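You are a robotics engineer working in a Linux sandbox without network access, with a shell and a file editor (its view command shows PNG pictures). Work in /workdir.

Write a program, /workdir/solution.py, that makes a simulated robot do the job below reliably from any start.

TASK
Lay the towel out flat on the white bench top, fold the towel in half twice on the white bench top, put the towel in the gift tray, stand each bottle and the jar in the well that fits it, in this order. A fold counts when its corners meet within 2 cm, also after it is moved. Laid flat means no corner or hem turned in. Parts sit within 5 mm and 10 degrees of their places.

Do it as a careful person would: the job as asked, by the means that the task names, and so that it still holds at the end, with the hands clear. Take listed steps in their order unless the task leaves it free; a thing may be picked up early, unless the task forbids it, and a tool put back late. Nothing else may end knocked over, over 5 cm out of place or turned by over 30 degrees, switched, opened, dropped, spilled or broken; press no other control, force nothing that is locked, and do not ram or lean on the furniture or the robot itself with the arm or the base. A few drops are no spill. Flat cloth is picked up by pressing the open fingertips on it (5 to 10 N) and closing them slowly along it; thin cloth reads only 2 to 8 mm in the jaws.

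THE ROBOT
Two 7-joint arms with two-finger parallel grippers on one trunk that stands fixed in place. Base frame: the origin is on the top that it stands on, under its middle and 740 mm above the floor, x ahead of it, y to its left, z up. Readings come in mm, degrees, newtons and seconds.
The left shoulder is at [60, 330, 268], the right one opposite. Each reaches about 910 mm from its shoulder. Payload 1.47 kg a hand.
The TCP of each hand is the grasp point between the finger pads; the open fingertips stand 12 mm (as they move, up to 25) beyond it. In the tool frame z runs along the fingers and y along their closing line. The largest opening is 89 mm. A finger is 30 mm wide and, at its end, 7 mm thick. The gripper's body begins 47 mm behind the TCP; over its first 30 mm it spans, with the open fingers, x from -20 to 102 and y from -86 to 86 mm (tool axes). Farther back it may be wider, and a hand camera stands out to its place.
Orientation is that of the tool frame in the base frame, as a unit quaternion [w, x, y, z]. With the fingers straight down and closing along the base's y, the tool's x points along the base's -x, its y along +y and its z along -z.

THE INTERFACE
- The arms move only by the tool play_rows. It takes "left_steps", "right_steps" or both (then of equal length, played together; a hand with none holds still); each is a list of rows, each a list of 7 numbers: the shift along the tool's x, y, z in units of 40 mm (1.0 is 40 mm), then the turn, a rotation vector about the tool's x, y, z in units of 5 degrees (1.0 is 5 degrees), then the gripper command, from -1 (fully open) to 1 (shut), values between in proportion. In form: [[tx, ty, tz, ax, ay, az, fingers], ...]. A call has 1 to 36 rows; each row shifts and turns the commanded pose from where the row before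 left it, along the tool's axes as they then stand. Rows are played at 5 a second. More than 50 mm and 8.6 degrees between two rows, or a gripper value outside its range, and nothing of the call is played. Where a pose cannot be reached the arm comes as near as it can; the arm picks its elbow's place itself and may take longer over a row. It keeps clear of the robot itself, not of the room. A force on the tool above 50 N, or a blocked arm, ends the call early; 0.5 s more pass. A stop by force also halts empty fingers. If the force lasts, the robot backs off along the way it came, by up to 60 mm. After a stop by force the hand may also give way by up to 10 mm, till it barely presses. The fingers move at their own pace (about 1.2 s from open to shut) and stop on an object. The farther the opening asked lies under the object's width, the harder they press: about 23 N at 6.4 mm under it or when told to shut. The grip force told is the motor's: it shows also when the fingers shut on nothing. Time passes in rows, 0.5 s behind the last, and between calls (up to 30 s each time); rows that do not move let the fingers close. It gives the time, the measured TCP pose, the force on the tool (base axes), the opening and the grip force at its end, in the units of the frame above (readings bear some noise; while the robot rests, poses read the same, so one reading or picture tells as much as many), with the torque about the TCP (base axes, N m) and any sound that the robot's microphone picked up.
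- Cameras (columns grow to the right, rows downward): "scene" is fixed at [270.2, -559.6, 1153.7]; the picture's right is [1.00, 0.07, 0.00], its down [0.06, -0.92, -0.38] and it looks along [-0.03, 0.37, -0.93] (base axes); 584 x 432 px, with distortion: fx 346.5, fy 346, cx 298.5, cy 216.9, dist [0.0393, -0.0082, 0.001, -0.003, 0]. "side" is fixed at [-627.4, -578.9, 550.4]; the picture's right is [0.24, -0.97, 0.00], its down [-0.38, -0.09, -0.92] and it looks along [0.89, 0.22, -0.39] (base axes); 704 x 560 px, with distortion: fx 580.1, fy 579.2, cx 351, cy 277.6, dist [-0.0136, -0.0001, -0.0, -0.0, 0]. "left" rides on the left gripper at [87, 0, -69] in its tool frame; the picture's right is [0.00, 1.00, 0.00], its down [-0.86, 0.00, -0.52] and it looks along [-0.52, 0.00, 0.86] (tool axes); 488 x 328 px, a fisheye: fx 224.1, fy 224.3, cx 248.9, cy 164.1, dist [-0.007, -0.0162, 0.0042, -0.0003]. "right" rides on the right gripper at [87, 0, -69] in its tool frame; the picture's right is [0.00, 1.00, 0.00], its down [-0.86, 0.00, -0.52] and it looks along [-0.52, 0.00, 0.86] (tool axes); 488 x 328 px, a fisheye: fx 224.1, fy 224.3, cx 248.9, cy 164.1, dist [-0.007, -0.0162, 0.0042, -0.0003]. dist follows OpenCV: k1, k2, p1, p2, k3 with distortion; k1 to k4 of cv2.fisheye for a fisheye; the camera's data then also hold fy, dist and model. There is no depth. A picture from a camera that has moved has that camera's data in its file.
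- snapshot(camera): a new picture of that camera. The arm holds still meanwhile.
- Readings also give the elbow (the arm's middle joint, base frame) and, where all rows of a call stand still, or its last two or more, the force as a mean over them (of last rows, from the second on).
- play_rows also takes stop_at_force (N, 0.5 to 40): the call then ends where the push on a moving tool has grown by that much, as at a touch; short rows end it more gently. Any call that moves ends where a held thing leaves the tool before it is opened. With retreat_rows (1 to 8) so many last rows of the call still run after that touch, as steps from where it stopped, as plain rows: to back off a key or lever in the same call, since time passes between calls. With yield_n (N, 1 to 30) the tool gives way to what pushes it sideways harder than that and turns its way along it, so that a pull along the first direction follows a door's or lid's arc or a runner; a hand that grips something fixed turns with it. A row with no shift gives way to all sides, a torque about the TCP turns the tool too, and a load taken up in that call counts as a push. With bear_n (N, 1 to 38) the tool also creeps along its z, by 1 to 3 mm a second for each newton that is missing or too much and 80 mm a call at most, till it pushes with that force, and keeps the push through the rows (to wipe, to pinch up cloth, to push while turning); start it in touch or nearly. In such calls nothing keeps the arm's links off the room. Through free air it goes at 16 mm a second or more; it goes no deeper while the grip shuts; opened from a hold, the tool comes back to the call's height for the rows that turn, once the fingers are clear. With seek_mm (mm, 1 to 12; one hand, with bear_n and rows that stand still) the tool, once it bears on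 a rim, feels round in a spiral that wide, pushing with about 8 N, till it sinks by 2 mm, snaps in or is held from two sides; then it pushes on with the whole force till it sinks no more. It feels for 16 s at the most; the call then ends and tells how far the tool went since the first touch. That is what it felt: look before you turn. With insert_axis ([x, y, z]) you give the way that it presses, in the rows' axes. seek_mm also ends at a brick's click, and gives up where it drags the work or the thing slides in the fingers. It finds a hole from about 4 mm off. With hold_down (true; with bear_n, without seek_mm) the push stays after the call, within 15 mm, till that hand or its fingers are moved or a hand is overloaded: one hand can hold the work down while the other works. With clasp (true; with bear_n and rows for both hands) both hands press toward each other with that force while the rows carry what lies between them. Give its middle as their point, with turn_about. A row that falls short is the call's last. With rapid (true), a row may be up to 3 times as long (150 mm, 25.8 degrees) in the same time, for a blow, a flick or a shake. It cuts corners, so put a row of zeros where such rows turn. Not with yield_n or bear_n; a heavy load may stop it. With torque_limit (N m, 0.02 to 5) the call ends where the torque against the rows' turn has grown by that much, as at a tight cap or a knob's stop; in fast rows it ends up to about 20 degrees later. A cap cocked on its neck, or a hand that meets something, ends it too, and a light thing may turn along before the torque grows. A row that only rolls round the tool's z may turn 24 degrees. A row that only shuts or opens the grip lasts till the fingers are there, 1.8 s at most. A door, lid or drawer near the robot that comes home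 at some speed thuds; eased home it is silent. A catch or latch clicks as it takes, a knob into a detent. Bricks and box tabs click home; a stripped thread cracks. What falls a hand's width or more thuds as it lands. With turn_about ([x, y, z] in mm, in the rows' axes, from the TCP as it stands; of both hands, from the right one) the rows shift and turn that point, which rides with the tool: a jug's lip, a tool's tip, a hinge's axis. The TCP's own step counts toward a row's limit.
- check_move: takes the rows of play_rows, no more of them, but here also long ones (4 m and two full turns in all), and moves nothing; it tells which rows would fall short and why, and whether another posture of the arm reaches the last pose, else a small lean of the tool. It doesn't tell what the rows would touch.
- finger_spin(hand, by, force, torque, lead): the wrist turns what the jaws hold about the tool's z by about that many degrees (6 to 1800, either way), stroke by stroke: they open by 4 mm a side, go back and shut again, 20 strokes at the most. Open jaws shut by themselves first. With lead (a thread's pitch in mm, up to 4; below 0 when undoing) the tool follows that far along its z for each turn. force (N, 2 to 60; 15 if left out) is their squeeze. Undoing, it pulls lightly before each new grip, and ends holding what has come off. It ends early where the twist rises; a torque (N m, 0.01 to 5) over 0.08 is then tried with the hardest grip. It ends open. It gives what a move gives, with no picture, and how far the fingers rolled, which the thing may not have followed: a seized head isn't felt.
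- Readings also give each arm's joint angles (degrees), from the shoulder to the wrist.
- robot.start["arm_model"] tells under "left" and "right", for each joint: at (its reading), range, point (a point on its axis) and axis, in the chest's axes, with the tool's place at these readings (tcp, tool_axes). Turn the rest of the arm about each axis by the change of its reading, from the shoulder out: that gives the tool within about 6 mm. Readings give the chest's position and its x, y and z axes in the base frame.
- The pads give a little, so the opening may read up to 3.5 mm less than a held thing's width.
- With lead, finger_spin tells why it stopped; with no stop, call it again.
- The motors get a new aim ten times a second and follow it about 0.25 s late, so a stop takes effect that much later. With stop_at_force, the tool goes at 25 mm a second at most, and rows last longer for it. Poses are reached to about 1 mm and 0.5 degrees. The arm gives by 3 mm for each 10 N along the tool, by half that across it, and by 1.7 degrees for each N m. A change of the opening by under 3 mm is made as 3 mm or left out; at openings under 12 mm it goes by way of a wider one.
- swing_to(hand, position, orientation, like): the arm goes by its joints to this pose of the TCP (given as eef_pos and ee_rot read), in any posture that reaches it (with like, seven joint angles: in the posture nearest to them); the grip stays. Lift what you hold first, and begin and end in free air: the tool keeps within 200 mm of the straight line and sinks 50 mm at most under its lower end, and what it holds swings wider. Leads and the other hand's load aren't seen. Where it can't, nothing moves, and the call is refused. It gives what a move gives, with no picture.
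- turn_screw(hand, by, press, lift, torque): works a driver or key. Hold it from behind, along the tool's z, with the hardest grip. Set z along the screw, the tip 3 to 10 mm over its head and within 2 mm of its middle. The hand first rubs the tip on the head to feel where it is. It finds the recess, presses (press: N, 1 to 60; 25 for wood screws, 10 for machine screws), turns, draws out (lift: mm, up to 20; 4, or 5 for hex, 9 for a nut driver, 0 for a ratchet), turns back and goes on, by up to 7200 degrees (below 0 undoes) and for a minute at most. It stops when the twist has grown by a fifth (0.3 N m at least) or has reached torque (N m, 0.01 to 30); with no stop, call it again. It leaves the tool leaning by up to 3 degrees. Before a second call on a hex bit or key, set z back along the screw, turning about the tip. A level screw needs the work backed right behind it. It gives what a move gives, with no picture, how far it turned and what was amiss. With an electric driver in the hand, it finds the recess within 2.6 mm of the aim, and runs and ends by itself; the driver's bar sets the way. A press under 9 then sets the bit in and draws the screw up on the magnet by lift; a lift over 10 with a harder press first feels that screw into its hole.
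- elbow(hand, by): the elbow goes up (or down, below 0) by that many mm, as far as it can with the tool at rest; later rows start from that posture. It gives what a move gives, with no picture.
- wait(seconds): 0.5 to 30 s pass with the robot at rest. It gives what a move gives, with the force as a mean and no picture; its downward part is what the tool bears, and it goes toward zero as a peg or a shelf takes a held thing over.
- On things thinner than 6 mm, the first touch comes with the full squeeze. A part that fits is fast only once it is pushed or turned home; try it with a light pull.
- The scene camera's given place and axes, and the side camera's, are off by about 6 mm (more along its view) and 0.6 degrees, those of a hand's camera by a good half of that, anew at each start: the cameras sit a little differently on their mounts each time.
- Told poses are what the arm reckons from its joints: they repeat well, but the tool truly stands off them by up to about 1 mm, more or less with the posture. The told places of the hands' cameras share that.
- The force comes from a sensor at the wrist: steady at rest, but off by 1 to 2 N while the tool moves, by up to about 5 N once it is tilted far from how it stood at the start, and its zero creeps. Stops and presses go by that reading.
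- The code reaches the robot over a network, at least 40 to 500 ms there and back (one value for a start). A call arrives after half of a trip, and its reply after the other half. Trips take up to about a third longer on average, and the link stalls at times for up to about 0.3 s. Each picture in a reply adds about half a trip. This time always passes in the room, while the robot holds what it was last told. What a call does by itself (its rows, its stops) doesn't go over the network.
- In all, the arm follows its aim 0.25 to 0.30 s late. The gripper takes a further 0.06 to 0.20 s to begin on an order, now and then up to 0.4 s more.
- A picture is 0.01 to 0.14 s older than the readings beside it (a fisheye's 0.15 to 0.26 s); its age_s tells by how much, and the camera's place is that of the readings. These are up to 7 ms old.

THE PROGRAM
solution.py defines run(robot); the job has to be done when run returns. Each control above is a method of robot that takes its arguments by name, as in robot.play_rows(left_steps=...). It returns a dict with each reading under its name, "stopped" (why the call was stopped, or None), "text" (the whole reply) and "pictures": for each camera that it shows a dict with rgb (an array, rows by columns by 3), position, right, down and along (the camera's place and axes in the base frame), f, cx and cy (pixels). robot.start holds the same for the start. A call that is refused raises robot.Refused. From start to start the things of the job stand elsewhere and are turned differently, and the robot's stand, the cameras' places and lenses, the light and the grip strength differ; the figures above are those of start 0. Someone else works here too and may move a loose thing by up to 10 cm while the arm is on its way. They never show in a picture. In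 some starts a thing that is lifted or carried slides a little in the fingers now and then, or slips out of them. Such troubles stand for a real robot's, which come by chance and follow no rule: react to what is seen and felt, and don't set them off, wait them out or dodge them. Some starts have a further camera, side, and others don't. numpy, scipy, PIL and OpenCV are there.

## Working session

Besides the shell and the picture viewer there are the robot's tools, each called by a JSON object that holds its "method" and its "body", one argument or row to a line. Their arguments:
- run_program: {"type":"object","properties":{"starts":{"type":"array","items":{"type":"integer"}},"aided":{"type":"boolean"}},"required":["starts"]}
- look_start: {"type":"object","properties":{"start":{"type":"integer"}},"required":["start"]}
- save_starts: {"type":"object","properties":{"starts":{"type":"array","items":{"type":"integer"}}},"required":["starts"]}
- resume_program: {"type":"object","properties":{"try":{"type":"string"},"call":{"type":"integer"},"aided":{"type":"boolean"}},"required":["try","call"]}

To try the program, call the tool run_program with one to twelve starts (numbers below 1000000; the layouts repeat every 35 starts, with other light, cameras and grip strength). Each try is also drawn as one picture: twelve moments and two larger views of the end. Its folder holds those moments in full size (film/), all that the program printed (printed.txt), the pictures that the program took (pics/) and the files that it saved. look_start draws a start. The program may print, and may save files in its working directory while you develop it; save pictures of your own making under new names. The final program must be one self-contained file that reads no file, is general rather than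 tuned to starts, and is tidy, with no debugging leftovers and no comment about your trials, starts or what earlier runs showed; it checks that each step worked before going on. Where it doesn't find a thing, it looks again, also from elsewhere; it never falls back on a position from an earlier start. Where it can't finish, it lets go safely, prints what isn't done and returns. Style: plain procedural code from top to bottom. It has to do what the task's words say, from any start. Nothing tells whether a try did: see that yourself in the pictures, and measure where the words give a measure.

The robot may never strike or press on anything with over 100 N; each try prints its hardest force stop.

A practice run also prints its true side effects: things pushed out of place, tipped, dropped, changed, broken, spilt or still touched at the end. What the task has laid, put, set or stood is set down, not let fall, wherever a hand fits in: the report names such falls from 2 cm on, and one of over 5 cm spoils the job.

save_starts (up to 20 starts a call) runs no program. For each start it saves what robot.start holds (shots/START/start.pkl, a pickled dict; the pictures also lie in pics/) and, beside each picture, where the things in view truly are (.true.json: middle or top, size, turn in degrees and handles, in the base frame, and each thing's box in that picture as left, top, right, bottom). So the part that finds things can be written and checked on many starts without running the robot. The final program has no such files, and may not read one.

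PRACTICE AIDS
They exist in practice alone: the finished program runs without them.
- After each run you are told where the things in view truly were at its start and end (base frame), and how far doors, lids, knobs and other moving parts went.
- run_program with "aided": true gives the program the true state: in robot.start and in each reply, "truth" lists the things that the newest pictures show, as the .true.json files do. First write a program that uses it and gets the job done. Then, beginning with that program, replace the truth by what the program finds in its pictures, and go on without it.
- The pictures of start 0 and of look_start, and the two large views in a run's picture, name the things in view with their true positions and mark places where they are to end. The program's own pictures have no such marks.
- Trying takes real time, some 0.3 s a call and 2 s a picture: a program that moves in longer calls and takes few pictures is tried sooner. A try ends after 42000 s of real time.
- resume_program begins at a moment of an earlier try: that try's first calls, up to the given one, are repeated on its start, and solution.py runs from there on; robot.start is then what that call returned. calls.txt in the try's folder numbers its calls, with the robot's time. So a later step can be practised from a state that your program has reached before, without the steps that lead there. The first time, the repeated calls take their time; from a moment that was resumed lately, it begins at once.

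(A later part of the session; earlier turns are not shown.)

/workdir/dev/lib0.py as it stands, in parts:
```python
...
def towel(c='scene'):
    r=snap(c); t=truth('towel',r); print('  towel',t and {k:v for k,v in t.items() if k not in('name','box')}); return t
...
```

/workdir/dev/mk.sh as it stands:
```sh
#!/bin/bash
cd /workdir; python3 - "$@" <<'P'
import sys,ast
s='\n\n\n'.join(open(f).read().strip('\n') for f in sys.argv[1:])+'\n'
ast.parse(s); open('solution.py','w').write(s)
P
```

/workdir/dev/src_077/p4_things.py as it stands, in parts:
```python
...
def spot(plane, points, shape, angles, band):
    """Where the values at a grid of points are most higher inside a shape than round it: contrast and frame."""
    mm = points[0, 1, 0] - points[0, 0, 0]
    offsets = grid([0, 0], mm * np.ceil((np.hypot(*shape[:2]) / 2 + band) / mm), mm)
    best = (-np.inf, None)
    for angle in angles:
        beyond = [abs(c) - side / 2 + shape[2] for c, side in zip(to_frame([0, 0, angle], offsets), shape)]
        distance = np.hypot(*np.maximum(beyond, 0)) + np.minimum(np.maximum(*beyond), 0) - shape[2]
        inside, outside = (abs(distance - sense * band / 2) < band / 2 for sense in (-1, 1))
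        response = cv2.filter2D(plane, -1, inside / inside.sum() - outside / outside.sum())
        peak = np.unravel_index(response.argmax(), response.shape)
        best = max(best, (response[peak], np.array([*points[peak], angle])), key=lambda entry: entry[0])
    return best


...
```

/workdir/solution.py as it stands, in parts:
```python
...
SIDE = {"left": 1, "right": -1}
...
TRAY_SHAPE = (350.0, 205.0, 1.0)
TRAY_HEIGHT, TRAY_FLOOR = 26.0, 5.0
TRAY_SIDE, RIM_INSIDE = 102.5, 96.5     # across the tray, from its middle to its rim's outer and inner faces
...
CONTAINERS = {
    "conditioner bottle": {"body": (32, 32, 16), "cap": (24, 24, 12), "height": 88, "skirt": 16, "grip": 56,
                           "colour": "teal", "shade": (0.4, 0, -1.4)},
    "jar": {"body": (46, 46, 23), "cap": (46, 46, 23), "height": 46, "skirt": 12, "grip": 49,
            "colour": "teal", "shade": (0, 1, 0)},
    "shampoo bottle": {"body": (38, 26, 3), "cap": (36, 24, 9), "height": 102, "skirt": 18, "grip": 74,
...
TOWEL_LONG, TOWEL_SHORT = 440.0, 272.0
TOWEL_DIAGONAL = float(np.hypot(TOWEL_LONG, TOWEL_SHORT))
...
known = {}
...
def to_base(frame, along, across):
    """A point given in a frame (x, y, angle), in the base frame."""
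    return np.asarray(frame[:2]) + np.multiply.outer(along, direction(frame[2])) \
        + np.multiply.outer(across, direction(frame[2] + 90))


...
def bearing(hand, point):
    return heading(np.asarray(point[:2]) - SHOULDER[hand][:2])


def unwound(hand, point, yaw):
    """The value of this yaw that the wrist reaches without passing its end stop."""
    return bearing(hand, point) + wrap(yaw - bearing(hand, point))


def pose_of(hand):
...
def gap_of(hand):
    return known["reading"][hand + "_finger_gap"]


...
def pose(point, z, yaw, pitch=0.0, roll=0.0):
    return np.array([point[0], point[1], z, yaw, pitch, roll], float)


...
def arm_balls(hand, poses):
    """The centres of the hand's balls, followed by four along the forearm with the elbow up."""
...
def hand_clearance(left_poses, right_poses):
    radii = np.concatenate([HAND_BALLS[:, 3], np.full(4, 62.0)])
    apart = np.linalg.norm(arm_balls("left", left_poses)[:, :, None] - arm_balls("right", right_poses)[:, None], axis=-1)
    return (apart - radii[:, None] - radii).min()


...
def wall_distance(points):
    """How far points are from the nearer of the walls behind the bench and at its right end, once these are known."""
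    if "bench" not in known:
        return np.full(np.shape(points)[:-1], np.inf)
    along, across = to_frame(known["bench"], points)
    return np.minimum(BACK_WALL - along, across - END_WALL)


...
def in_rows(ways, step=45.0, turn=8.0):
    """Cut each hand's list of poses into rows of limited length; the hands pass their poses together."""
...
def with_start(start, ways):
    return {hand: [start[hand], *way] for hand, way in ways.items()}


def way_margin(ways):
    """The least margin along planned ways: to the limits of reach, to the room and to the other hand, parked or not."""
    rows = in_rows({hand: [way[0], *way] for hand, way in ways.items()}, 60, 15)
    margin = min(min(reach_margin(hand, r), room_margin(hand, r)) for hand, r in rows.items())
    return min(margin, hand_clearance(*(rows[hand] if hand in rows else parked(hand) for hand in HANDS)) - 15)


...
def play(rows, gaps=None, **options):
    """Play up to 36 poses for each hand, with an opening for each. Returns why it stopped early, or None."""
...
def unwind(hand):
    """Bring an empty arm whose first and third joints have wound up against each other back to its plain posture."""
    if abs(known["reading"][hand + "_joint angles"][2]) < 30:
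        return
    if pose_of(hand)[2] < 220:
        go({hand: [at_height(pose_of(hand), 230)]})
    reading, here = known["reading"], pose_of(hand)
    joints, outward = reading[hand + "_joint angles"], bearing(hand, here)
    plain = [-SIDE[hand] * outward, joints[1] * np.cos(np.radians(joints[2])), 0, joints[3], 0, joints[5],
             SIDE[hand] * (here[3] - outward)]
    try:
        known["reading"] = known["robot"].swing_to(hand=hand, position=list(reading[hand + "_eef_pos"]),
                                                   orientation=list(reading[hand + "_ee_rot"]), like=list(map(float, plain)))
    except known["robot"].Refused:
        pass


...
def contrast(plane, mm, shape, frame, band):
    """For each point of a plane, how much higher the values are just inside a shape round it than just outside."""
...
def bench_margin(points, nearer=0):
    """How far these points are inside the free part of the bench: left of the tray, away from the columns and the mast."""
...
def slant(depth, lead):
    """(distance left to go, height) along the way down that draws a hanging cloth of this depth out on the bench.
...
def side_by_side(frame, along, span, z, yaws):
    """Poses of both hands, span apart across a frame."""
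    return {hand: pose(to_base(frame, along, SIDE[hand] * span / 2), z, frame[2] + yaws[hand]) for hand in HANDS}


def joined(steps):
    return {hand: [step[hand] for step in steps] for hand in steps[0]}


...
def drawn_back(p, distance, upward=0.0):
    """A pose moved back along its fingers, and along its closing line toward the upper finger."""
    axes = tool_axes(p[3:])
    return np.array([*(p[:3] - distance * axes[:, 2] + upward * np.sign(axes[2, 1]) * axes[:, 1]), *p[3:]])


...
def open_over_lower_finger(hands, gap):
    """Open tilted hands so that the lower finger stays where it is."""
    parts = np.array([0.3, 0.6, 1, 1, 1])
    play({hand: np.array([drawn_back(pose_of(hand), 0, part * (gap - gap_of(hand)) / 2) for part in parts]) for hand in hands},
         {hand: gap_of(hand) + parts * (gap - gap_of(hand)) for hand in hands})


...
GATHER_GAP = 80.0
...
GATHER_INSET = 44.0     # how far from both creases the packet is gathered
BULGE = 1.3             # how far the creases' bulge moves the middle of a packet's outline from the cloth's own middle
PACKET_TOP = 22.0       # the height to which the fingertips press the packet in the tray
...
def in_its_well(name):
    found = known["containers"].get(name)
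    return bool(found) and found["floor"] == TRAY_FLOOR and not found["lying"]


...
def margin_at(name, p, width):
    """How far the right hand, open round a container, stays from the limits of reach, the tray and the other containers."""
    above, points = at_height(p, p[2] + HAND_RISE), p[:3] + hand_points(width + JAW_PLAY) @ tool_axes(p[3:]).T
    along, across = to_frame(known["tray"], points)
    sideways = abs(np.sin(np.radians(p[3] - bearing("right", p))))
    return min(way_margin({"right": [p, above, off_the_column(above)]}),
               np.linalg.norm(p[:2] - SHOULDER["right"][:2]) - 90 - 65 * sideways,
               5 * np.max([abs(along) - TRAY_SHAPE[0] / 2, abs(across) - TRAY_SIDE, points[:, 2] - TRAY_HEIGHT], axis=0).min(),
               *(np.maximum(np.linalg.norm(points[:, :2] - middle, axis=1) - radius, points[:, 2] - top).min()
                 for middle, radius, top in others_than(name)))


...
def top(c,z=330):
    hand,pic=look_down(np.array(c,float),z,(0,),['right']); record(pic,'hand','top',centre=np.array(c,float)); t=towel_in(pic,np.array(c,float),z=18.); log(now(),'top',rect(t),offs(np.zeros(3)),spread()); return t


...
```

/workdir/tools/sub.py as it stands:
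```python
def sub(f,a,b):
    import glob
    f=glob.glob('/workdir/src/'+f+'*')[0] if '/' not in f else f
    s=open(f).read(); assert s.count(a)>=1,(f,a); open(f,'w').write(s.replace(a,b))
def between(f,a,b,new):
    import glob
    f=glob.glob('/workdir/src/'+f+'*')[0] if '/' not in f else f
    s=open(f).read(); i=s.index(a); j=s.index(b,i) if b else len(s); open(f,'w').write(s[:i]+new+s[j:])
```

```bash
cd /workdir; awk 'length>120 {print FILENAME":"FNR": "$0}' src/p*.py
```

```text
src/p1_motion.py:69:     apart = np.linalg.norm(arm_balls("left", left_poses)[:, :, None] - arm_balls("right", right_poses)[:, None], axis=-1)
src/p1_motion.py:101:     margins = [np.hypot(balls[..., 0], balls[..., 1]) - 70 - radii, wall_distance(balls) - radii, wall_distance(elbow) - 90]
src/p1_motion.py:268:                                                    orientation=list(reading[hand + "_ee_rot"]), like=list(map(float, plain)))
src/p1_motion.py:283:         best = max(best, (min(hand_clearance(*in_rows(with_start(a, leg)).values()) for a, leg in zip(route, legs)), legs),
src/p3_towel_vision.py:88:         likeness = np.exp(-((angle - 90) / 22) ** 2 - (max(shadow - 0.1, 0) / 0.08) ** 2 - (max(blunt - 3, 0) / 4) ** 2) \
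src/p4_things.py:22:     responses = np.array([contrast(plane, points[0, 1, 0] - points[0, 0, 0], shape, [0, 0, angle], band) for angle in angles])
src/p4_things.py:96:     """The frame of a container that stands on the bench, or at the height floor, as a picture shows its cap, or None."""
src/p4_things.py:175:         for along, height, turn in (0, 380, 90), (-140, 235, 90), (0, 235, 90), (0, 235, 0), (0, 235, -90), (-140, 235, -90):
src/p5_flatten.py:9:     """How far these points are inside the free part of the bench: left of the tray, away from the columns and the mast."""
src/p5_flatten.py:105:                 line = [(to_base(frame, 0, SIDE[hand] * (back - 270)), z) for back, z in slant(TOWEL_DIAGONAL + 10, lead)]
src/p5_flatten.py:106:                 way = [pose(point, z, unwound(hand, line[-1][0], frame[2] + 90 * SIDE[hand] + turn)) for point, z in line]
src/p5_flatten.py:153:     return joined([side_by_side(frame, trail * (back + 11 - depth / 2), span, z, yaws) for back, z in slant(depth, lead)])
src/p5_flatten.py:171:     over = joined([side_by_side(step, 0, span, top[2], yaws) for step in np.linspace(start, [*top[:2], frame[2]], 5)[1:]])
src/p5_flatten.py:236:     size = (TOWEL_SHORT, TOWEL_LONG) if span < 320 else (TOWEL_LONG, TOWEL_SHORT) if span < 440 else (TOWEL_DIAGONAL, 225)
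src/p6_fold.py:91:     play({hand: np.array([drawn_back(pose_of(hand), 0, part * (gap - gap_of(hand)) / 2) for part in parts]) for hand in hands},
src/p7_packet.py:20:     """Rest the right hand's open fingertips lightly on the cloth, at the height z, and slide it through these frames."""
src/p7_packet.py:30:     """Slide the strip until its end stands up against the rim. Returns how far along the tray its middle is, or None."""
src/p7_packet.py:125:     neat = abs(np.sort(sides) - [TOWEL_SHORT / 2 + 5, TOWEL_LONG / 2]).max() < slack and towel["area"] > 0.7 * np.prod(sides)
src/p7_packet.py:141:     openings = np.concatenate([np.zeros(3), np.linspace(gap_of("right"), GATHER_GAP - 4, 12), np.full(2, GATHER_GAP - 4)])
src/p7_packet.py:186:     """How far apart a packet's corners are: those that stand out in its outline, and the top one, found by its two hems."""
src/p8_containers.py:21:     """The state of a container that leans out of its well with its cap over this point, or None if that is too far off."""
src/p8_containers.py:138:     """How far the right hand, open round a container, stays from the limits of reach, the tray and the other containers."""
src/p8_containers.py:144:                5 * np.max([abs(along) - TRAY_SHAPE[0] / 2, abs(across) - TRAY_SIDE, points[:, 2] - TRAY_HEIGHT], axis=0).min(),
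src/p8_containers.py:156:     points = [to_base(known["tray"], along, across) for across in (-185, 220, 320) for along in (-100, -30, 40, 110, 220)]
src/p8_containers.py:157:     return max((np.array([*point, bearing("right", point) + turn]) for point in points for turn in (105, -105)), key=worth)
src/p8_containers.py:230:     """0 for a container that cannot be taken, 1 if it must be set aside, 2 if it can go to its well, 3 if it has fallen."""
src/p8_containers.py:241:     """How far under the TCP a picture shows the lower edge of a held container's cap. It grows if the container slides."""
src/p8_containers.py:297:     """Stops from where the right hand is to a pose beyond the wells: away from its column, then along the tray's side."""
src/p8_containers.py:396:     """Stand the containers in their wells, in an order in which none passes over a tall one, if they can be taken so."""
src/p8_containers.py:402:         waiting = [name for name in CONTAINERS if name in known["containers"] and not in_its_well(name) and misses[name] < 3]
src/p9_run.py:18:     """Repeat a step until it has worked, clearing the hands after any trouble. Returns what went wrong last, or None."""
```

```bash
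cd /workdir && python3 - <<'P'
exec(open('/workdir/tools/sub.py').read())
sub('p1','''    apart = np.linalg.norm(arm_balls("left", left_poses)[:, :, None] - arm_balls("right", right_poses)[:, None], axis=-1)
    return (apart - radii[:, None] - radii).min()''','''    between = arm_balls("left", left_poses)[:, :, None] - arm_balls("right", right_poses)[:, None]
    return (np.linalg.norm(between, axis=-1) - radii[:, None] - radii).min()''')
sub('p1','''- 70 - radii, wall_distance(balls) - radii, wall_distance(elbow) - 90]''','''- 70 - radii, wall_distance(balls) - radii,
               wall_distance(elbow) - 90]''')
sub('p1','''        known["reading"] = known["robot"].swing_to(hand=hand, position=list(reading[hand + "_eef_pos"]),
                                                   orientation=list(reading[hand + "_ee_rot"]), like=list(map(float, plain)))''',
'''        known["reading"] = known["robot"].swing_to(
            hand=hand, position=list(reading[hand + "_eef_pos"]), orientation=list(reading[hand + "_ee_rot"]),
            like=list(map(float, plain)))''')
sub('p1','''        best = max(best, (min(hand_clearance(*in_rows(with_start(a, leg)).values()) for a, leg in zip(route, legs)), legs),
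                   key=lambda entry: entry[0])
''','''        clearance = min(hand_clearance(*in_rows(with_start(a, leg)).values()) for a, leg in zip(route, legs))
        best = max(best, (clearance, legs), key=lambda entry: entry[0])
''')
sub('p3','''        likeness = np.exp(-((angle - 90) / 22) ** 2 - (max(shadow - 0.1, 0) / 0.08) ** 2 - (max(blunt - 3, 0) / 4) ** 2) \\
            * min(1.0, 0.4 + shortest / 80)
''','''        flaws = np.array([(angle - 90) / 22, max(shadow - 0.1, 0) / 0.08, max(blunt - 3, 0) / 4])
        likeness = np.exp(-flaws @ flaws) * min(1.0, 0.4 + shortest / 80)
''')
sub('p4','''    responses = np.array([contrast(plane, points[0, 1, 0] - points[0, 0, 0], shape, [0, 0, angle], band) for angle in angles])''',
'''    mm = points[0, 1, 0] - points[0, 0, 0]
    responses = np.array([contrast(plane, mm, shape, [0, 0, angle], band) for angle in angles])''')
sub('p4','The frame of a container that stands on the bench, or at the height floor, as a picture shows its cap, or None.','The frame of a container that stands at the height floor, as a picture shows its cap, or None.')
sub('p4','''        for along, height, turn in (0, 380, 90), (-140, 235, 90), (0, 235, 90), (0, 235, 0), (0, 235, -90), (-140, 235, -90):''',
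'''        for along, height, turn in ((0, 380, 90), (-140, 235, 90), (0, 235, 90),
                                    (0, 235, 0), (0, 235, -90), (-140, 235, -90)):''')
sub('p5','How far these points are inside the free part of the bench: left of the tray, away from the columns and the mast.','How far points are inside the free part of the bench: left of the tray, away from the columns and the mast.')
sub('p5','''                line = [(to_base(frame, 0, SIDE[hand] * (back - 270)), z) for back, z in slant(TOWEL_DIAGONAL + 10, lead)]
                way = [pose(point, z, unwound(hand, line[-1][0], frame[2] + 90 * SIDE[hand] + turn)) for point, z in line]
                margin = min(way_margin({hand: way}), bench_margin(line[0][0]) - 30)
''','''                yaw = unwound(hand, to_base(frame, 0, -SIDE[hand] * 270), frame[2] + 90 * SIDE[hand] + turn)
                way = [pose(to_base(frame, 0, SIDE[hand] * (back - 270)), z, yaw)
                       for back, z in slant(TOWEL_DIAGONAL + 10, lead)]
                margin = min(way_margin({hand: way}), bench_margin(way[0][:2]) - 30)
''')
sub('p5','''    return joined([side_by_side(frame, trail * (back + 11 - depth / 2), span, z, yaws) for back, z in slant(depth, lead)])''',
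'''    return joined([side_by_side(frame, trail * (back + 11 - depth / 2), span, z, yaws)
                   for back, z in slant(depth, lead)])''')
sub('p5','''    over = joined([side_by_side(step, 0, span, top[2], yaws) for step in np.linspace(start, [*top[:2], frame[2]], 5)[1:]])
    return frame, over, way
''','''    steps = np.linspace(start, [*top[:2], frame[2]], 5)[1:]
    return frame, joined([side_by_side(step, 0, span, top[2], yaws) for step in steps]), way
''')
sub('p5','''    size = (TOWEL_SHORT, TOWEL_LONG) if span < 320 else (TOWEL_LONG, TOWEL_SHORT) if span < 440 else (TOWEL_DIAGONAL, 225)''',
'''    size = ((TOWEL_SHORT, TOWEL_LONG), (TOWEL_LONG, TOWEL_SHORT), (TOWEL_DIAGONAL, 225))[np.digitize(span, (320, 440))]''')
sub('p6','''    play({hand: np.array([drawn_back(pose_of(hand), 0, part * (gap - gap_of(hand)) / 2) for part in parts]) for hand in hands},
         {hand: gap_of(hand) + parts * (gap - gap_of(hand)) for hand in hands})''',
'''    wider = {hand: np.array([0.3, 0.6, 1, 1, 1]) * (gap - gap_of(hand)) for hand in hands}
    play({hand: np.array([drawn_back(pose_of(hand), 0, more / 2) for more in wider[hand]]) for hand in hands},
         {hand: gap_of(hand) + wider[hand] for hand in hands})''')
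sub('p6','''    parts = np.array([0.3, 0.6, 1, 1, 1])
''','')
sub('p7',"Rest the right hand's open fingertips lightly on the cloth, at the height z, and slide it through these frames.","Rest the open right fingertips lightly on the cloth, at the height z, and slide it through these frames.")
sub('p7',"Slide the strip until its end stands up against the rim. Returns how far along the tray its middle is, or None.","Slide the strip until its end stands up against the rim. Returns how far along the tray it lies, or None.")
sub('p7','''    neat = abs(np.sort(sides) - [TOWEL_SHORT / 2 + 5, TOWEL_LONG / 2]).max() < slack and towel["area"] > 0.7 * np.prod(sides)
''','''    misfit = abs(np.sort(sides) - [TOWEL_SHORT / 2 + 5, TOWEL_LONG / 2]).max()
    neat = misfit < slack and towel["area"] > 0.7 * np.prod(sides)
''')
sub('p7','''    openings = np.concatenate([np.zeros(3), np.linspace(gap_of("right"), GATHER_GAP - 4, 12), np.full(2, GATHER_GAP - 4)])''',
'''    wide = GATHER_GAP - 4
    openings = np.concatenate([np.zeros(3), np.linspace(gap_of("right"), wide, 12), np.full(2, wide)])''')
sub('p7',"How far apart a packet's corners are: those that stand out in its outline, and the top one, found by its two hems.","How far apart a packet's corners are: those that stand out in its outline and the top one, found by its hems.")
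sub('p7','BULGE = 1.3 ','BULGE = 2.0 ')
sub('p8',"The state of a container that leans out of its well with its cap over this point, or None if that is too far off.","The state of a container that leans out of its well with its cap over a point, or None if that is too far.")
sub('p8',"How far the right hand, open round a container, stays from the limits of reach, the tray and the other containers.","How far the right hand, open round a container, stays from the limits of reach, the tray and the others.")
sub('p8','''               5 * np.max([abs(along) - TRAY_SHAPE[0] / 2, abs(across) - TRAY_SIDE, points[:, 2] - TRAY_HEIGHT], axis=0).min(),
''','')
sub('p8','''- 90 - 65 * sideways,
''','''- 90 - 65 * sideways, 5 * off_tray.min(),
''')
sub('p8','''    sideways = abs(np.sin''','''    off_tray = np.max([abs(along) - TRAY_SHAPE[0] / 2, abs(across) - TRAY_SIDE, points[:, 2] - TRAY_HEIGHT], axis=0)
    sideways = abs(np.sin''')
sub('p8','''    points = [to_base(known["tray"], along, across) for across in (-185, 220, 320) for along in (-100, -30, 40, 110, 220)]
    return max((np.array([*point, bearing("right", point) + turn]) for point in points for turn in (105, -105)), key=worth)''',
'''    points = [to_base(known["tray"], along, across)
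              for across in (-185, 220, 320) for along in (-100, -30, 40, 110, 220)]
    frames = [np.array([*point, bearing("right", point) + turn]) for point in points for turn in (105, -105)]
    return max(frames, key=worth)''')
sub('p8',"0 for a container that cannot be taken, 1 if it must be set aside, 2 if it can go to its well, 3 if it has fallen.","0 if a container cannot be taken, 1 if it must be set aside, 2 if it can go to its well, 3 if it has fallen.")
sub('p8',"How far under the TCP a picture shows the lower edge of a held container's cap. It grows if the container slides.","How far under the TCP a picture shows the lower edge of a held container's cap. Sliding makes it grow.")
sub('p8',"Stops from where the right hand is to a pose beyond the wells: away from its column, then along the tray's side.","The right hand's stops on its way to a pose beyond the wells: off its column, then along the tray's side.")
sub('p8',"Stand the containers in their wells, in an order in which none passes over a tall one, if they can be taken so.","Stand the containers in their wells, if possible in an order in which none passes over a tall one.")
sub('p8','''        waiting = [name for name in CONTAINERS if name in known["containers"] and not in_its_well(name) and misses[name] < 3]''',
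'''        waiting = [name for name in CONTAINERS
                   if name in known["containers"] and not in_its_well(name) and misses[name] < 3]''')
sub('p9',"Repeat a step until it has worked, clearing the hands after any trouble. Returns what went wrong last, or None.","Repeat a step until it has worked, clearing the hands after any trouble. Returns what went wrong, or None.")
P
awk 'length>120 {print FILENAME":"FNR": "$0}' src/p*.py; dev/mk.sh src/p*.py; wc solution.py; grep -nE "open\(|truth|print" solution.py
```

```text
 1970 12827 99230 solution.py
1966:            print(f"Not done: {'; '.join(later[0] for later in steps[k:])} ({problem}).")
1970:        print(f"The hands could not be parked ({problem}).")
```

{"method": "run_program", "body": {
  "starts": [206,207,208,209,219,212,231,223,225,226,236,217]
}}

```text
start 206: the program ran to its end; ended at 511 s after 243 calls; force stops 0; side effects: none; picture: runs/110_start206/film.png
truly, at the start (base frame, mm): towel middle [404.0, 298.0, 19.0], its own corners [[382.0, 229.0, 3.0], [491.0, 302.0, 3.0], [287.0, 432.0, 5.0], [370.0, 183.0, 20.0]], 33% lying open; white bench top top [320.0, 50.0, 0.0], turned -90.0 degrees; tray top [328.0, -300.0, 5.0], turned -90.0 degrees; round conditioner bottle middle [345.0, -471.0, 44.0], turned 121.0 degrees; small shampoo bottle middle [441.0, -450.0, 51.0], turned 5.0 degrees; small mask jar middle [240.0, -525.0, 23.0], turned -126.0 degrees; gift tray middle [360.0, -300.0, 13.0], turned -90.0 degrees
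truly, at the end (base frame, mm): towel middle [327.0, -299.0, 17.0], its own corners [[430.0, -235.0, 14.0], [429.0, -231.0, 8.0], [420.0, -237.0, 27.0], [431.0, -236.0, 19.0]], 25% lying open; white bench top top [320.0, 50.0, 0.0], turned -90.0 degrees; tray top [328.0, -301.0, 5.0], turned -90.0 degrees; round conditioner bottle middle [500.0, -235.0, 49.0], turned 138.0 degrees; small shampoo bottle middle [501.0, -295.0, 56.0], turned 90.0 degrees; small mask jar middle [501.0, -365.0, 28.0], turned -25.0 degrees

start 207: the program ran to its end; ended at 744 s after 317 calls; force stops 0; side effects: none; picture: runs/110_start207/film.png
truly, at the start (base frame, mm): towel middle [354.0, 237.0, 19.0], its own corners [[331.0, 164.0, 3.0], [440.0, 247.0, 3.0], [290.0, 371.0, 4.0], [282.0, 135.0, 7.0]], 31% lying open; white bench top top [320.0, -50.0, 0.0], turned -90.0 degrees; tray top [328.0, -400.0, 5.0], turned -90.0 degrees; round conditioner bottle middle [277.0, -650.0, 44.0], turned -162.0 degrees; small shampoo bottle middle [127.0, -574.0, 51.0], turned -172.0 degrees; small mask jar middle [398.0, -640.0, 23.0], turned 62.0 degrees
truly, at the end (base frame, mm): towel middle [328.0, -402.0, 17.0], its own corners [[421.0, -325.0, 8.0], [425.0, -333.0, 13.0], [428.0, -336.0, 19.0], [419.0, -338.0, 26.0]], 26% lying open; white bench top top [320.0, -50.0, 0.0], turned -90.0 degrees; tray top [328.0, -403.0, 5.0], turned -90.0 degrees; round conditioner bottle middle [500.0, -337.0, 49.0], turned 169.0 degrees; small shampoo bottle middle [501.0, -395.0, 56.0], turned 90.0 degrees; small mask jar middle [500.0, -465.0, 28.0], turned 3.0 degrees; gift tray middle [360.0, -403.0, 13.0], turned -90.0 degrees

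start 208: the program ran to its end; ended at 783 s after 340 calls; force stops 0; side effects: none; picture: runs/110_start208/film.png
truly, at the start (base frame, mm): towel middle [294.0, 259.0, 22.0], its own corners [[312.0, 202.0, 3.0], [365.0, 310.0, 3.0], [162.0, 301.0, 3.0], [355.0, 171.0, 16.0]], 29% lying open; white bench top top [320.0, 50.0, 0.0], turned -90.0 degrees; tray top [328.0, -300.0, 5.0], turned -90.0 degrees; round conditioner bottle middle [441.0, -453.0, 44.0], turned -153.0 degrees; small shampoo bottle middle [541.0, -470.0, 51.0], turned -173.0 degrees; small mask jar middle [254.0, -494.0, 23.0], turned 155.0 degrees; gift tray middle [360.0, -300.0, 13.0], turned -90.0 degrees
truly, at the end (base frame, mm): towel middle [328.0, -302.0, 16.0], its own corners [[430.0, -237.0, 14.0], [429.0, -230.0, 8.0], [419.0, -237.0, 25.0], [429.0, -233.0, 19.0]], 26% lying open; white bench top top [320.0, 50.0, 0.0], turned -90.0 degrees; tray top [329.0, -304.0, 5.0], turned -89.0 degrees; round conditioner bottle middle [501.0, -236.0, 49.0], turned 177.0 degrees; small shampoo bottle middle [502.0, -297.0, 56.0], turned -89.0 degrees; small mask jar middle [501.0, -366.0, 28.0], turned 80.0 degrees

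start 209: the program ran to its end; ended at 95 s after 44 calls; force stops 0; side effects: gt towel is still touched; picture: runs/110_start209/film.png
truly, at the start (base frame, mm): towel middle [137.0, 114.0, 20.0], its own corners [[198.0, 91.0, 3.0], [144.0, 203.0, 4.0], [-9.0, 67.0, 3.0], [240.0, 44.0, 23.0]], 27% lying open; white bench top top [262.0, -92.0, 0.0], turned -45.0 degrees; tray top [515.0, -334.0, 5.0], turned -45.0 degrees; round conditioner bottle middle [623.0, -504.0, 44.0], turned 139.0 degrees; small shampoo bottle middle [737.0, -365.0, 51.0], turned -10.0 degrees; small mask jar middle [381.0, -573.0, 23.0], turned -168.0 degrees; gift tray middle [537.0, -311.0, 13.0], turned -45.0 degrees
truly, at the end (base frame, mm): towel middle [314.0, 86.0, 11.0], its own corners [[406.0, 156.0, 3.0], [363.0, 175.0, 3.0], [344.0, -122.0, 12.0], [283.0, -114.0, 3.0]], 43% lying open; white bench top top [262.0, -92.0, 0.0], turned -45.0 degrees; tray top [515.0, -334.0, 5.0], turned -45.0 degrees; round conditioner bottle middle [623.0, -504.0, 44.0], turned 139.0 degrees; small shampoo bottle middle [737.0, -365.0, 51.0], turned -10.0 degrees; small mask jar middle [381.0, -573.0, 23.0], turned -168.0 degrees
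Not done: folding the towel into the tray; standing the bottles and the jar in their wells; keeping the towel folded and in its place (the hands would meet).
The hands could not be parked (the hands would meet).

start 219: the program ran to its end; ended at 807 s after 353 calls; force stops 0; side effects: none; picture: runs/110_start219/film.png
truly, at the start (base frame, mm): towel middle [199.0, 30.0, 19.0], its own corners [[236.0, -47.0, 3.0], [250.0, 94.0, 3.0], [53.0, 80.0, 4.0], [234.0, -90.0, 17.0]], 29% lying open; white bench top top [332.0, -163.0, 0.0], turned -45.0 degrees; tray top [585.0, -405.0, 5.0], turned -45.0 degrees; round conditioner bottle middle [701.0, -589.0, 44.0], turned -147.0 degrees; small shampoo bottle middle [752.0, -510.0, 51.0], turned -60.0 degrees; small mask jar middle [515.0, -670.0, 23.0], turned 40.0 degrees
truly, at the end (base frame, mm): towel middle [585.0, -406.0, 17.0], its own corners [[614.0, -287.0, 19.0], [607.0, -299.0, 26.0], [609.0, -287.0, 8.0], [614.0, -289.0, 13.0]], 25% lying open; white bench top top [332.0, -163.0, 0.0], turned -45.0 degrees; tray top [586.0, -405.0, 5.0], turned -45.0 degrees; round conditioner bottle middle [659.0, -235.0, 49.0], turned 168.0 degrees; small shampoo bottle middle [702.0, -279.0, 56.0], turned -46.0 degrees; small mask jar middle [752.0, -326.0, 28.0], turned 176.0 degrees

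start 212: the program ran to its end; ended at 503 s after 238 calls; force stops 0; side effects: none; picture: runs/110_start212/film.png
truly, at the start (base frame, mm): towel middle [279.0, -8.0, 21.0], its own corners [[247.0, -84.0, 3.0], [358.0, 3.0, 3.0], [205.0, 133.0, 3.0], [263.0, -108.0, 41.0]], 28% lying open; white bench top top [270.0, -200.0, 0.0], turned -90.0 degrees; tray top [278.0, -550.0, 5.0], turned -90.0 degrees; round conditioner bottle middle [231.0, -705.0, 44.0], turned 61.0 degrees; small shampoo bottle middle [42.0, -653.0, 51.0], turned -20.0 degrees; small mask jar middle [137.0, -794.0, 23.0], turned 92.0 degrees; gift tray middle [310.0, -550.0, 13.0], turned -90.0 degrees
truly, at the end (base frame, mm): towel middle [278.0, -551.0, 17.0], its own corners [[380.0, -485.0, 18.0], [368.0, -487.0, 26.0], [374.0, -479.0, 8.0], [377.0, -483.0, 13.0]], 26% lying open; white bench top top [270.0, -200.0, 0.0], turned -90.0 degrees; tray top [278.0, -551.0, 5.0], turned -90.0 degrees; round conditioner bottle middle [450.0, -484.0, 49.0], turned 31.0 degrees; small shampoo bottle middle [449.0, -545.0, 56.0], turned -89.0 degrees; small mask jar middle [450.0, -614.0, 28.0], turned 96.0 degrees; gift tray middle [310.0, -551.0, 13.0], turned -90.0 degrees

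start 231: the program ran to its end; ended at 587 s after 266 calls; force stops 0; side effects: none; picture: runs/110_start231/film.png
truly, at the start (base frame, mm): towel middle [179.0, 54.0, 20.0], its own corners [[190.0, -4.0, 3.0], [268.0, 86.0, 4.0], [72.0, 144.0, 3.0], [147.0, -74.0, 6.0]], 31% lying open; white bench top top [220.0, -150.0, 0.0], turned -90.0 degrees; tray top [228.0, -500.0, 5.0], turned -90.0 degrees; round conditioner bottle middle [352.0, -741.0, 44.0], turned 94.0 degrees; small shampoo bottle middle [8.0, -563.0, 51.0], turned 13.0 degrees; small mask jar middle [274.0, -709.0, 23.0], turned -32.0 degrees; gift tray middle [260.0, -500.0, 13.0], turned -90.0 degrees
truly, at the end (base frame, mm): towel middle [228.0, -501.0, 17.0], its own corners [[321.0, -442.0, 28.0], [333.0, -438.0, 19.0], [330.0, -439.0, 13.0], [333.0, -436.0, 8.0]], 26% lying open; white bench top top [220.0, -150.0, 0.0], turned -90.0 degrees; tray top [228.0, -500.0, 5.0], turned -90.0 degrees; round conditioner bottle middle [402.0, -434.0, 49.0], turned 63.0 degrees; small shampoo bottle middle [401.0, -494.0, 56.0], turned 90.0 degrees; small mask jar middle [400.0, -565.0, 28.0], turned -62.0 degrees; gift tray middle [260.0, -500.0, 13.0], turned -90.0 degrees

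start 223: the program ran to its end; ended at 1471 s after 602 calls; force stops 0; side effects: none; picture: runs/110_start223/film.png
truly, at the start (base frame, mm): towel middle [316.0, 502.0, 22.0], its own corners [[312.0, 445.0, 3.0], [397.0, 529.0, 3.0], [220.0, 607.0, 3.0], [284.0, 377.0, 14.0]], 30% lying open; white bench top top [320.0, 200.0, 0.0], turned -90.0 degrees; tray top [328.0, -150.0, 5.0], turned -90.0 degrees; round conditioner bottle middle [383.0, -334.0, 44.0], turned 79.0 degrees; small shampoo bottle middle [461.0, -300.0, 51.0], turned -140.0 degrees; small mask jar middle [310.0, -337.0, 23.0], turned 162.0 degrees; gift tray middle [360.0, -150.0, 13.0], turned -90.0 degrees
truly, at the end (base frame, mm): towel middle [328.0, -153.0, 17.0], its own corners [[428.0, -86.0, 8.0], [428.0, -89.0, 14.0], [429.0, -88.0, 19.0], [421.0, -89.0, 27.0]], 25% lying open; white bench top top [320.0, 200.0, 0.0], turned -90.0 degrees; tray top [328.0, -153.0, 5.0], turned -89.0 degrees; round conditioner bottle middle [500.0, -85.0, 49.0], turned 125.0 degrees; small shampoo bottle middle [501.0, -146.0, 56.0], turned -89.0 degrees; small mask jar middle [500.0, -215.0, 28.0], turned -137.0 degrees

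start 225: the program ran to its end; ended at 840 s after 392 calls; force stops 0; side effects: none; picture: runs/110_start225/film.png
truly, at the start (base frame, mm): towel middle [396.0, 338.0, 21.0], its own corners [[415.0, 271.0, 3.0], [475.0, 381.0, 3.0], [272.0, 423.0, 3.0], [407.0, 219.0, 23.0]], 30% lying open; white bench top top [320.0, 100.0, 0.0], turned -90.0 degrees; tray top [328.0, -250.0, 5.0], turned -90.0 degrees; round conditioner bottle middle [497.0, -430.0, 44.0], turned 45.0 degrees; small shampoo bottle middle [276.0, -494.0, 51.0], turned -58.0 degrees; small mask jar middle [240.0, -421.0, 23.0], turned 106.0 degrees; gift tray middle [360.0, -250.0, 13.0], turned -90.0 degrees
truly, at the end (base frame, mm): towel middle [328.0, -252.0, 18.0], its own corners [[425.0, -179.0, 8.0], [429.0, -187.0, 13.0], [429.0, -188.0, 24.0], [421.0, -192.0, 32.0]], 25% lying open; white bench top top [320.0, 100.0, 0.0], turned -90.0 degrees; tray top [328.0, -251.0, 5.0], turned -90.0 degrees; round conditioner bottle middle [500.0, -185.0, 49.0], turned -28.0 degrees; small shampoo bottle middle [501.0, -245.0, 56.0], turned -89.0 degrees; small mask jar middle [501.0, -315.0, 28.0], turned 101.0 degrees

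start 226: the program ran to its end; ended at 705 s after 358 calls; force stops 0; side effects: none; picture: runs/110_start226/film.png
truly, at the start (base frame, mm): towel middle [377.0, -36.0, 20.0], its own corners [[394.0, -100.0, 3.0], [470.0, -2.0, 3.0], [277.0, 62.0, 3.0], [370.0, -157.0, 21.0]], 33% lying open; white bench top top [320.0, -250.0, 0.0], turned -90.0 degrees; tray top [328.0, -600.0, 5.0], turned -90.0 degrees; round conditioner bottle middle [473.0, -796.0, 44.0], turned 88.0 degrees; small shampoo bottle middle [266.0, -814.0, 51.0], turned 71.0 degrees; small mask jar middle [90.0, -712.0, 23.0], turned -76.0 degrees
truly, at the end (base frame, mm): towel middle [329.0, -601.0, 16.0], its own corners [[420.0, -541.0, 31.0], [428.0, -535.0, 28.0], [430.0, -535.0, 14.0], [435.0, -531.0, 8.0]], 26% lying open; white bench top top [320.0, -250.0, 0.0], turned -90.0 degrees; tray top [328.0, -601.0, 5.0], turned -90.0 degrees; round conditioner bottle middle [501.0, -535.0, 49.0], turned 43.0 degrees; small shampoo bottle middle [500.0, -595.0, 56.0], turned 91.0 degrees; small mask jar middle [500.0, -665.0, 28.0], turned -31.0 degrees; gift tray middle [360.0, -601.0, 13.0], turned -90.0 degrees

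start 236: the program ran to its end; ended at 576 s after 233 calls; force stops 0; side effects: none; picture: runs/110_start236/film.png
truly, at the start (base frame, mm): towel middle [188.0, 87.0, 20.0], its own corners [[190.0, 25.0, 3.0], [286.0, 105.0, 3.0], [106.0, 186.0, 3.0], [159.0, -34.0, 14.0]], 31% lying open; white bench top top [220.0, -150.0, 0.0], turned -90.0 degrees; tray top [228.0, -500.0, 5.0], turned -90.0 degrees; round conditioner bottle middle [358.0, -655.0, 44.0], turned -118.0 degrees; small shampoo bottle middle [235.0, -716.0, 51.0], turned -132.0 degrees; small mask jar middle [66.0, -685.0, 23.0], turned -108.0 degrees
truly, at the end (base frame, mm): towel middle [229.0, -500.0, 17.0], its own corners [[333.0, -433.0, 8.0], [333.0, -436.0, 14.0], [333.0, -437.0, 24.0], [320.0, -444.0, 31.0]], 26% lying open; white bench top top [220.0, -150.0, 0.0], turned -90.0 degrees; tray top [229.0, -500.0, 5.0], turned -90.0 degrees; round conditioner bottle middle [402.0, -435.0, 49.0], turned -164.0 degrees; small shampoo bottle middle [402.0, -496.0, 56.0], turned -89.0 degrees; small mask jar middle [400.0, -566.0, 28.0], turned -108.0 degrees; gift tray middle [261.0, -500.0, 13.0], turned -90.0 degrees

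start 217: the program ran to its end; ended at 1011 s after 435 calls; force stops 0; side effects: none; picture: runs/110_start217/film.png
truly, at the start (base frame, mm): towel middle [340.0, 318.0, 22.0], its own corners [[337.0, 243.0, 3.0], [427.0, 339.0, 4.0], [243.0, 426.0, 3.0], [338.0, 195.0, 22.0]], 27% lying open; white bench top top [320.0, 50.0, 0.0], turned -90.0 degrees; tray top [328.0, -300.0, 5.0], turned -90.0 degrees; round conditioner bottle middle [301.0, -519.0, 44.0], turned -167.0 degrees; small shampoo bottle middle [201.0, -483.0, 51.0], turned 133.0 degrees; small mask jar middle [462.0, -464.0, 23.0], turned -17.0 degrees; gift tray middle [360.0, -300.0, 13.0], turned -90.0 degrees
truly, at the end (base frame, mm): towel middle [328.0, -302.0, 16.0], its own corners [[434.0, -237.0, 21.0], [418.0, -238.0, 28.0], [431.0, -233.0, 8.0], [429.0, -235.0, 16.0]], 26% lying open; white bench top top [320.0, 50.0, 0.0], turned -90.0 degrees; tray top [327.0, -303.0, 5.0], turned -89.0 degrees; round conditioner bottle middle [497.0, -235.0, 49.0], turned 148.0 degrees; small shampoo bottle middle [498.0, -295.0, 56.0], turned 91.0 degrees; small mask jar middle [499.0, -366.0, 28.0], turned -92.0 degrees
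```

```bash
cd /workdir; for d in runs/110_*; do echo $d $(cat $d/printed.txt); done
```

```text
runs/110_start206
runs/110_start207
runs/110_start208
runs/110_start209 Not done: folding the towel into the tray; standing the bottles and the jar in their wells; keeping the towel folded and in its place (the hands would meet). The hands could not be parked (the hands would meet).
runs/110_start212
runs/110_start217
runs/110_start219
runs/110_start223
runs/110_start225
runs/110_start226
runs/110_start231
runs/110_start236
```

```bash
cd /workdir && cp solution.py dev/solution_110.py; tail -14 runs/110_start209/calls.txt | cut -c1-260
```

```text
31 79.0 s play_rows
32 82.7 s play_rows
33 83.9 s play_rows
34 84.2 s snapshot
35 85.9 s play_rows
36 86.2 s snapshot
37 87.8 s play_rows
38 88.2 s snapshot
39 89.8 s play_rows
40 90.2 s snapshot
41 91.8 s play_rows
42 92.2 s snapshot
43 93.8 s play_rows
44 94.9 s play_rows
```

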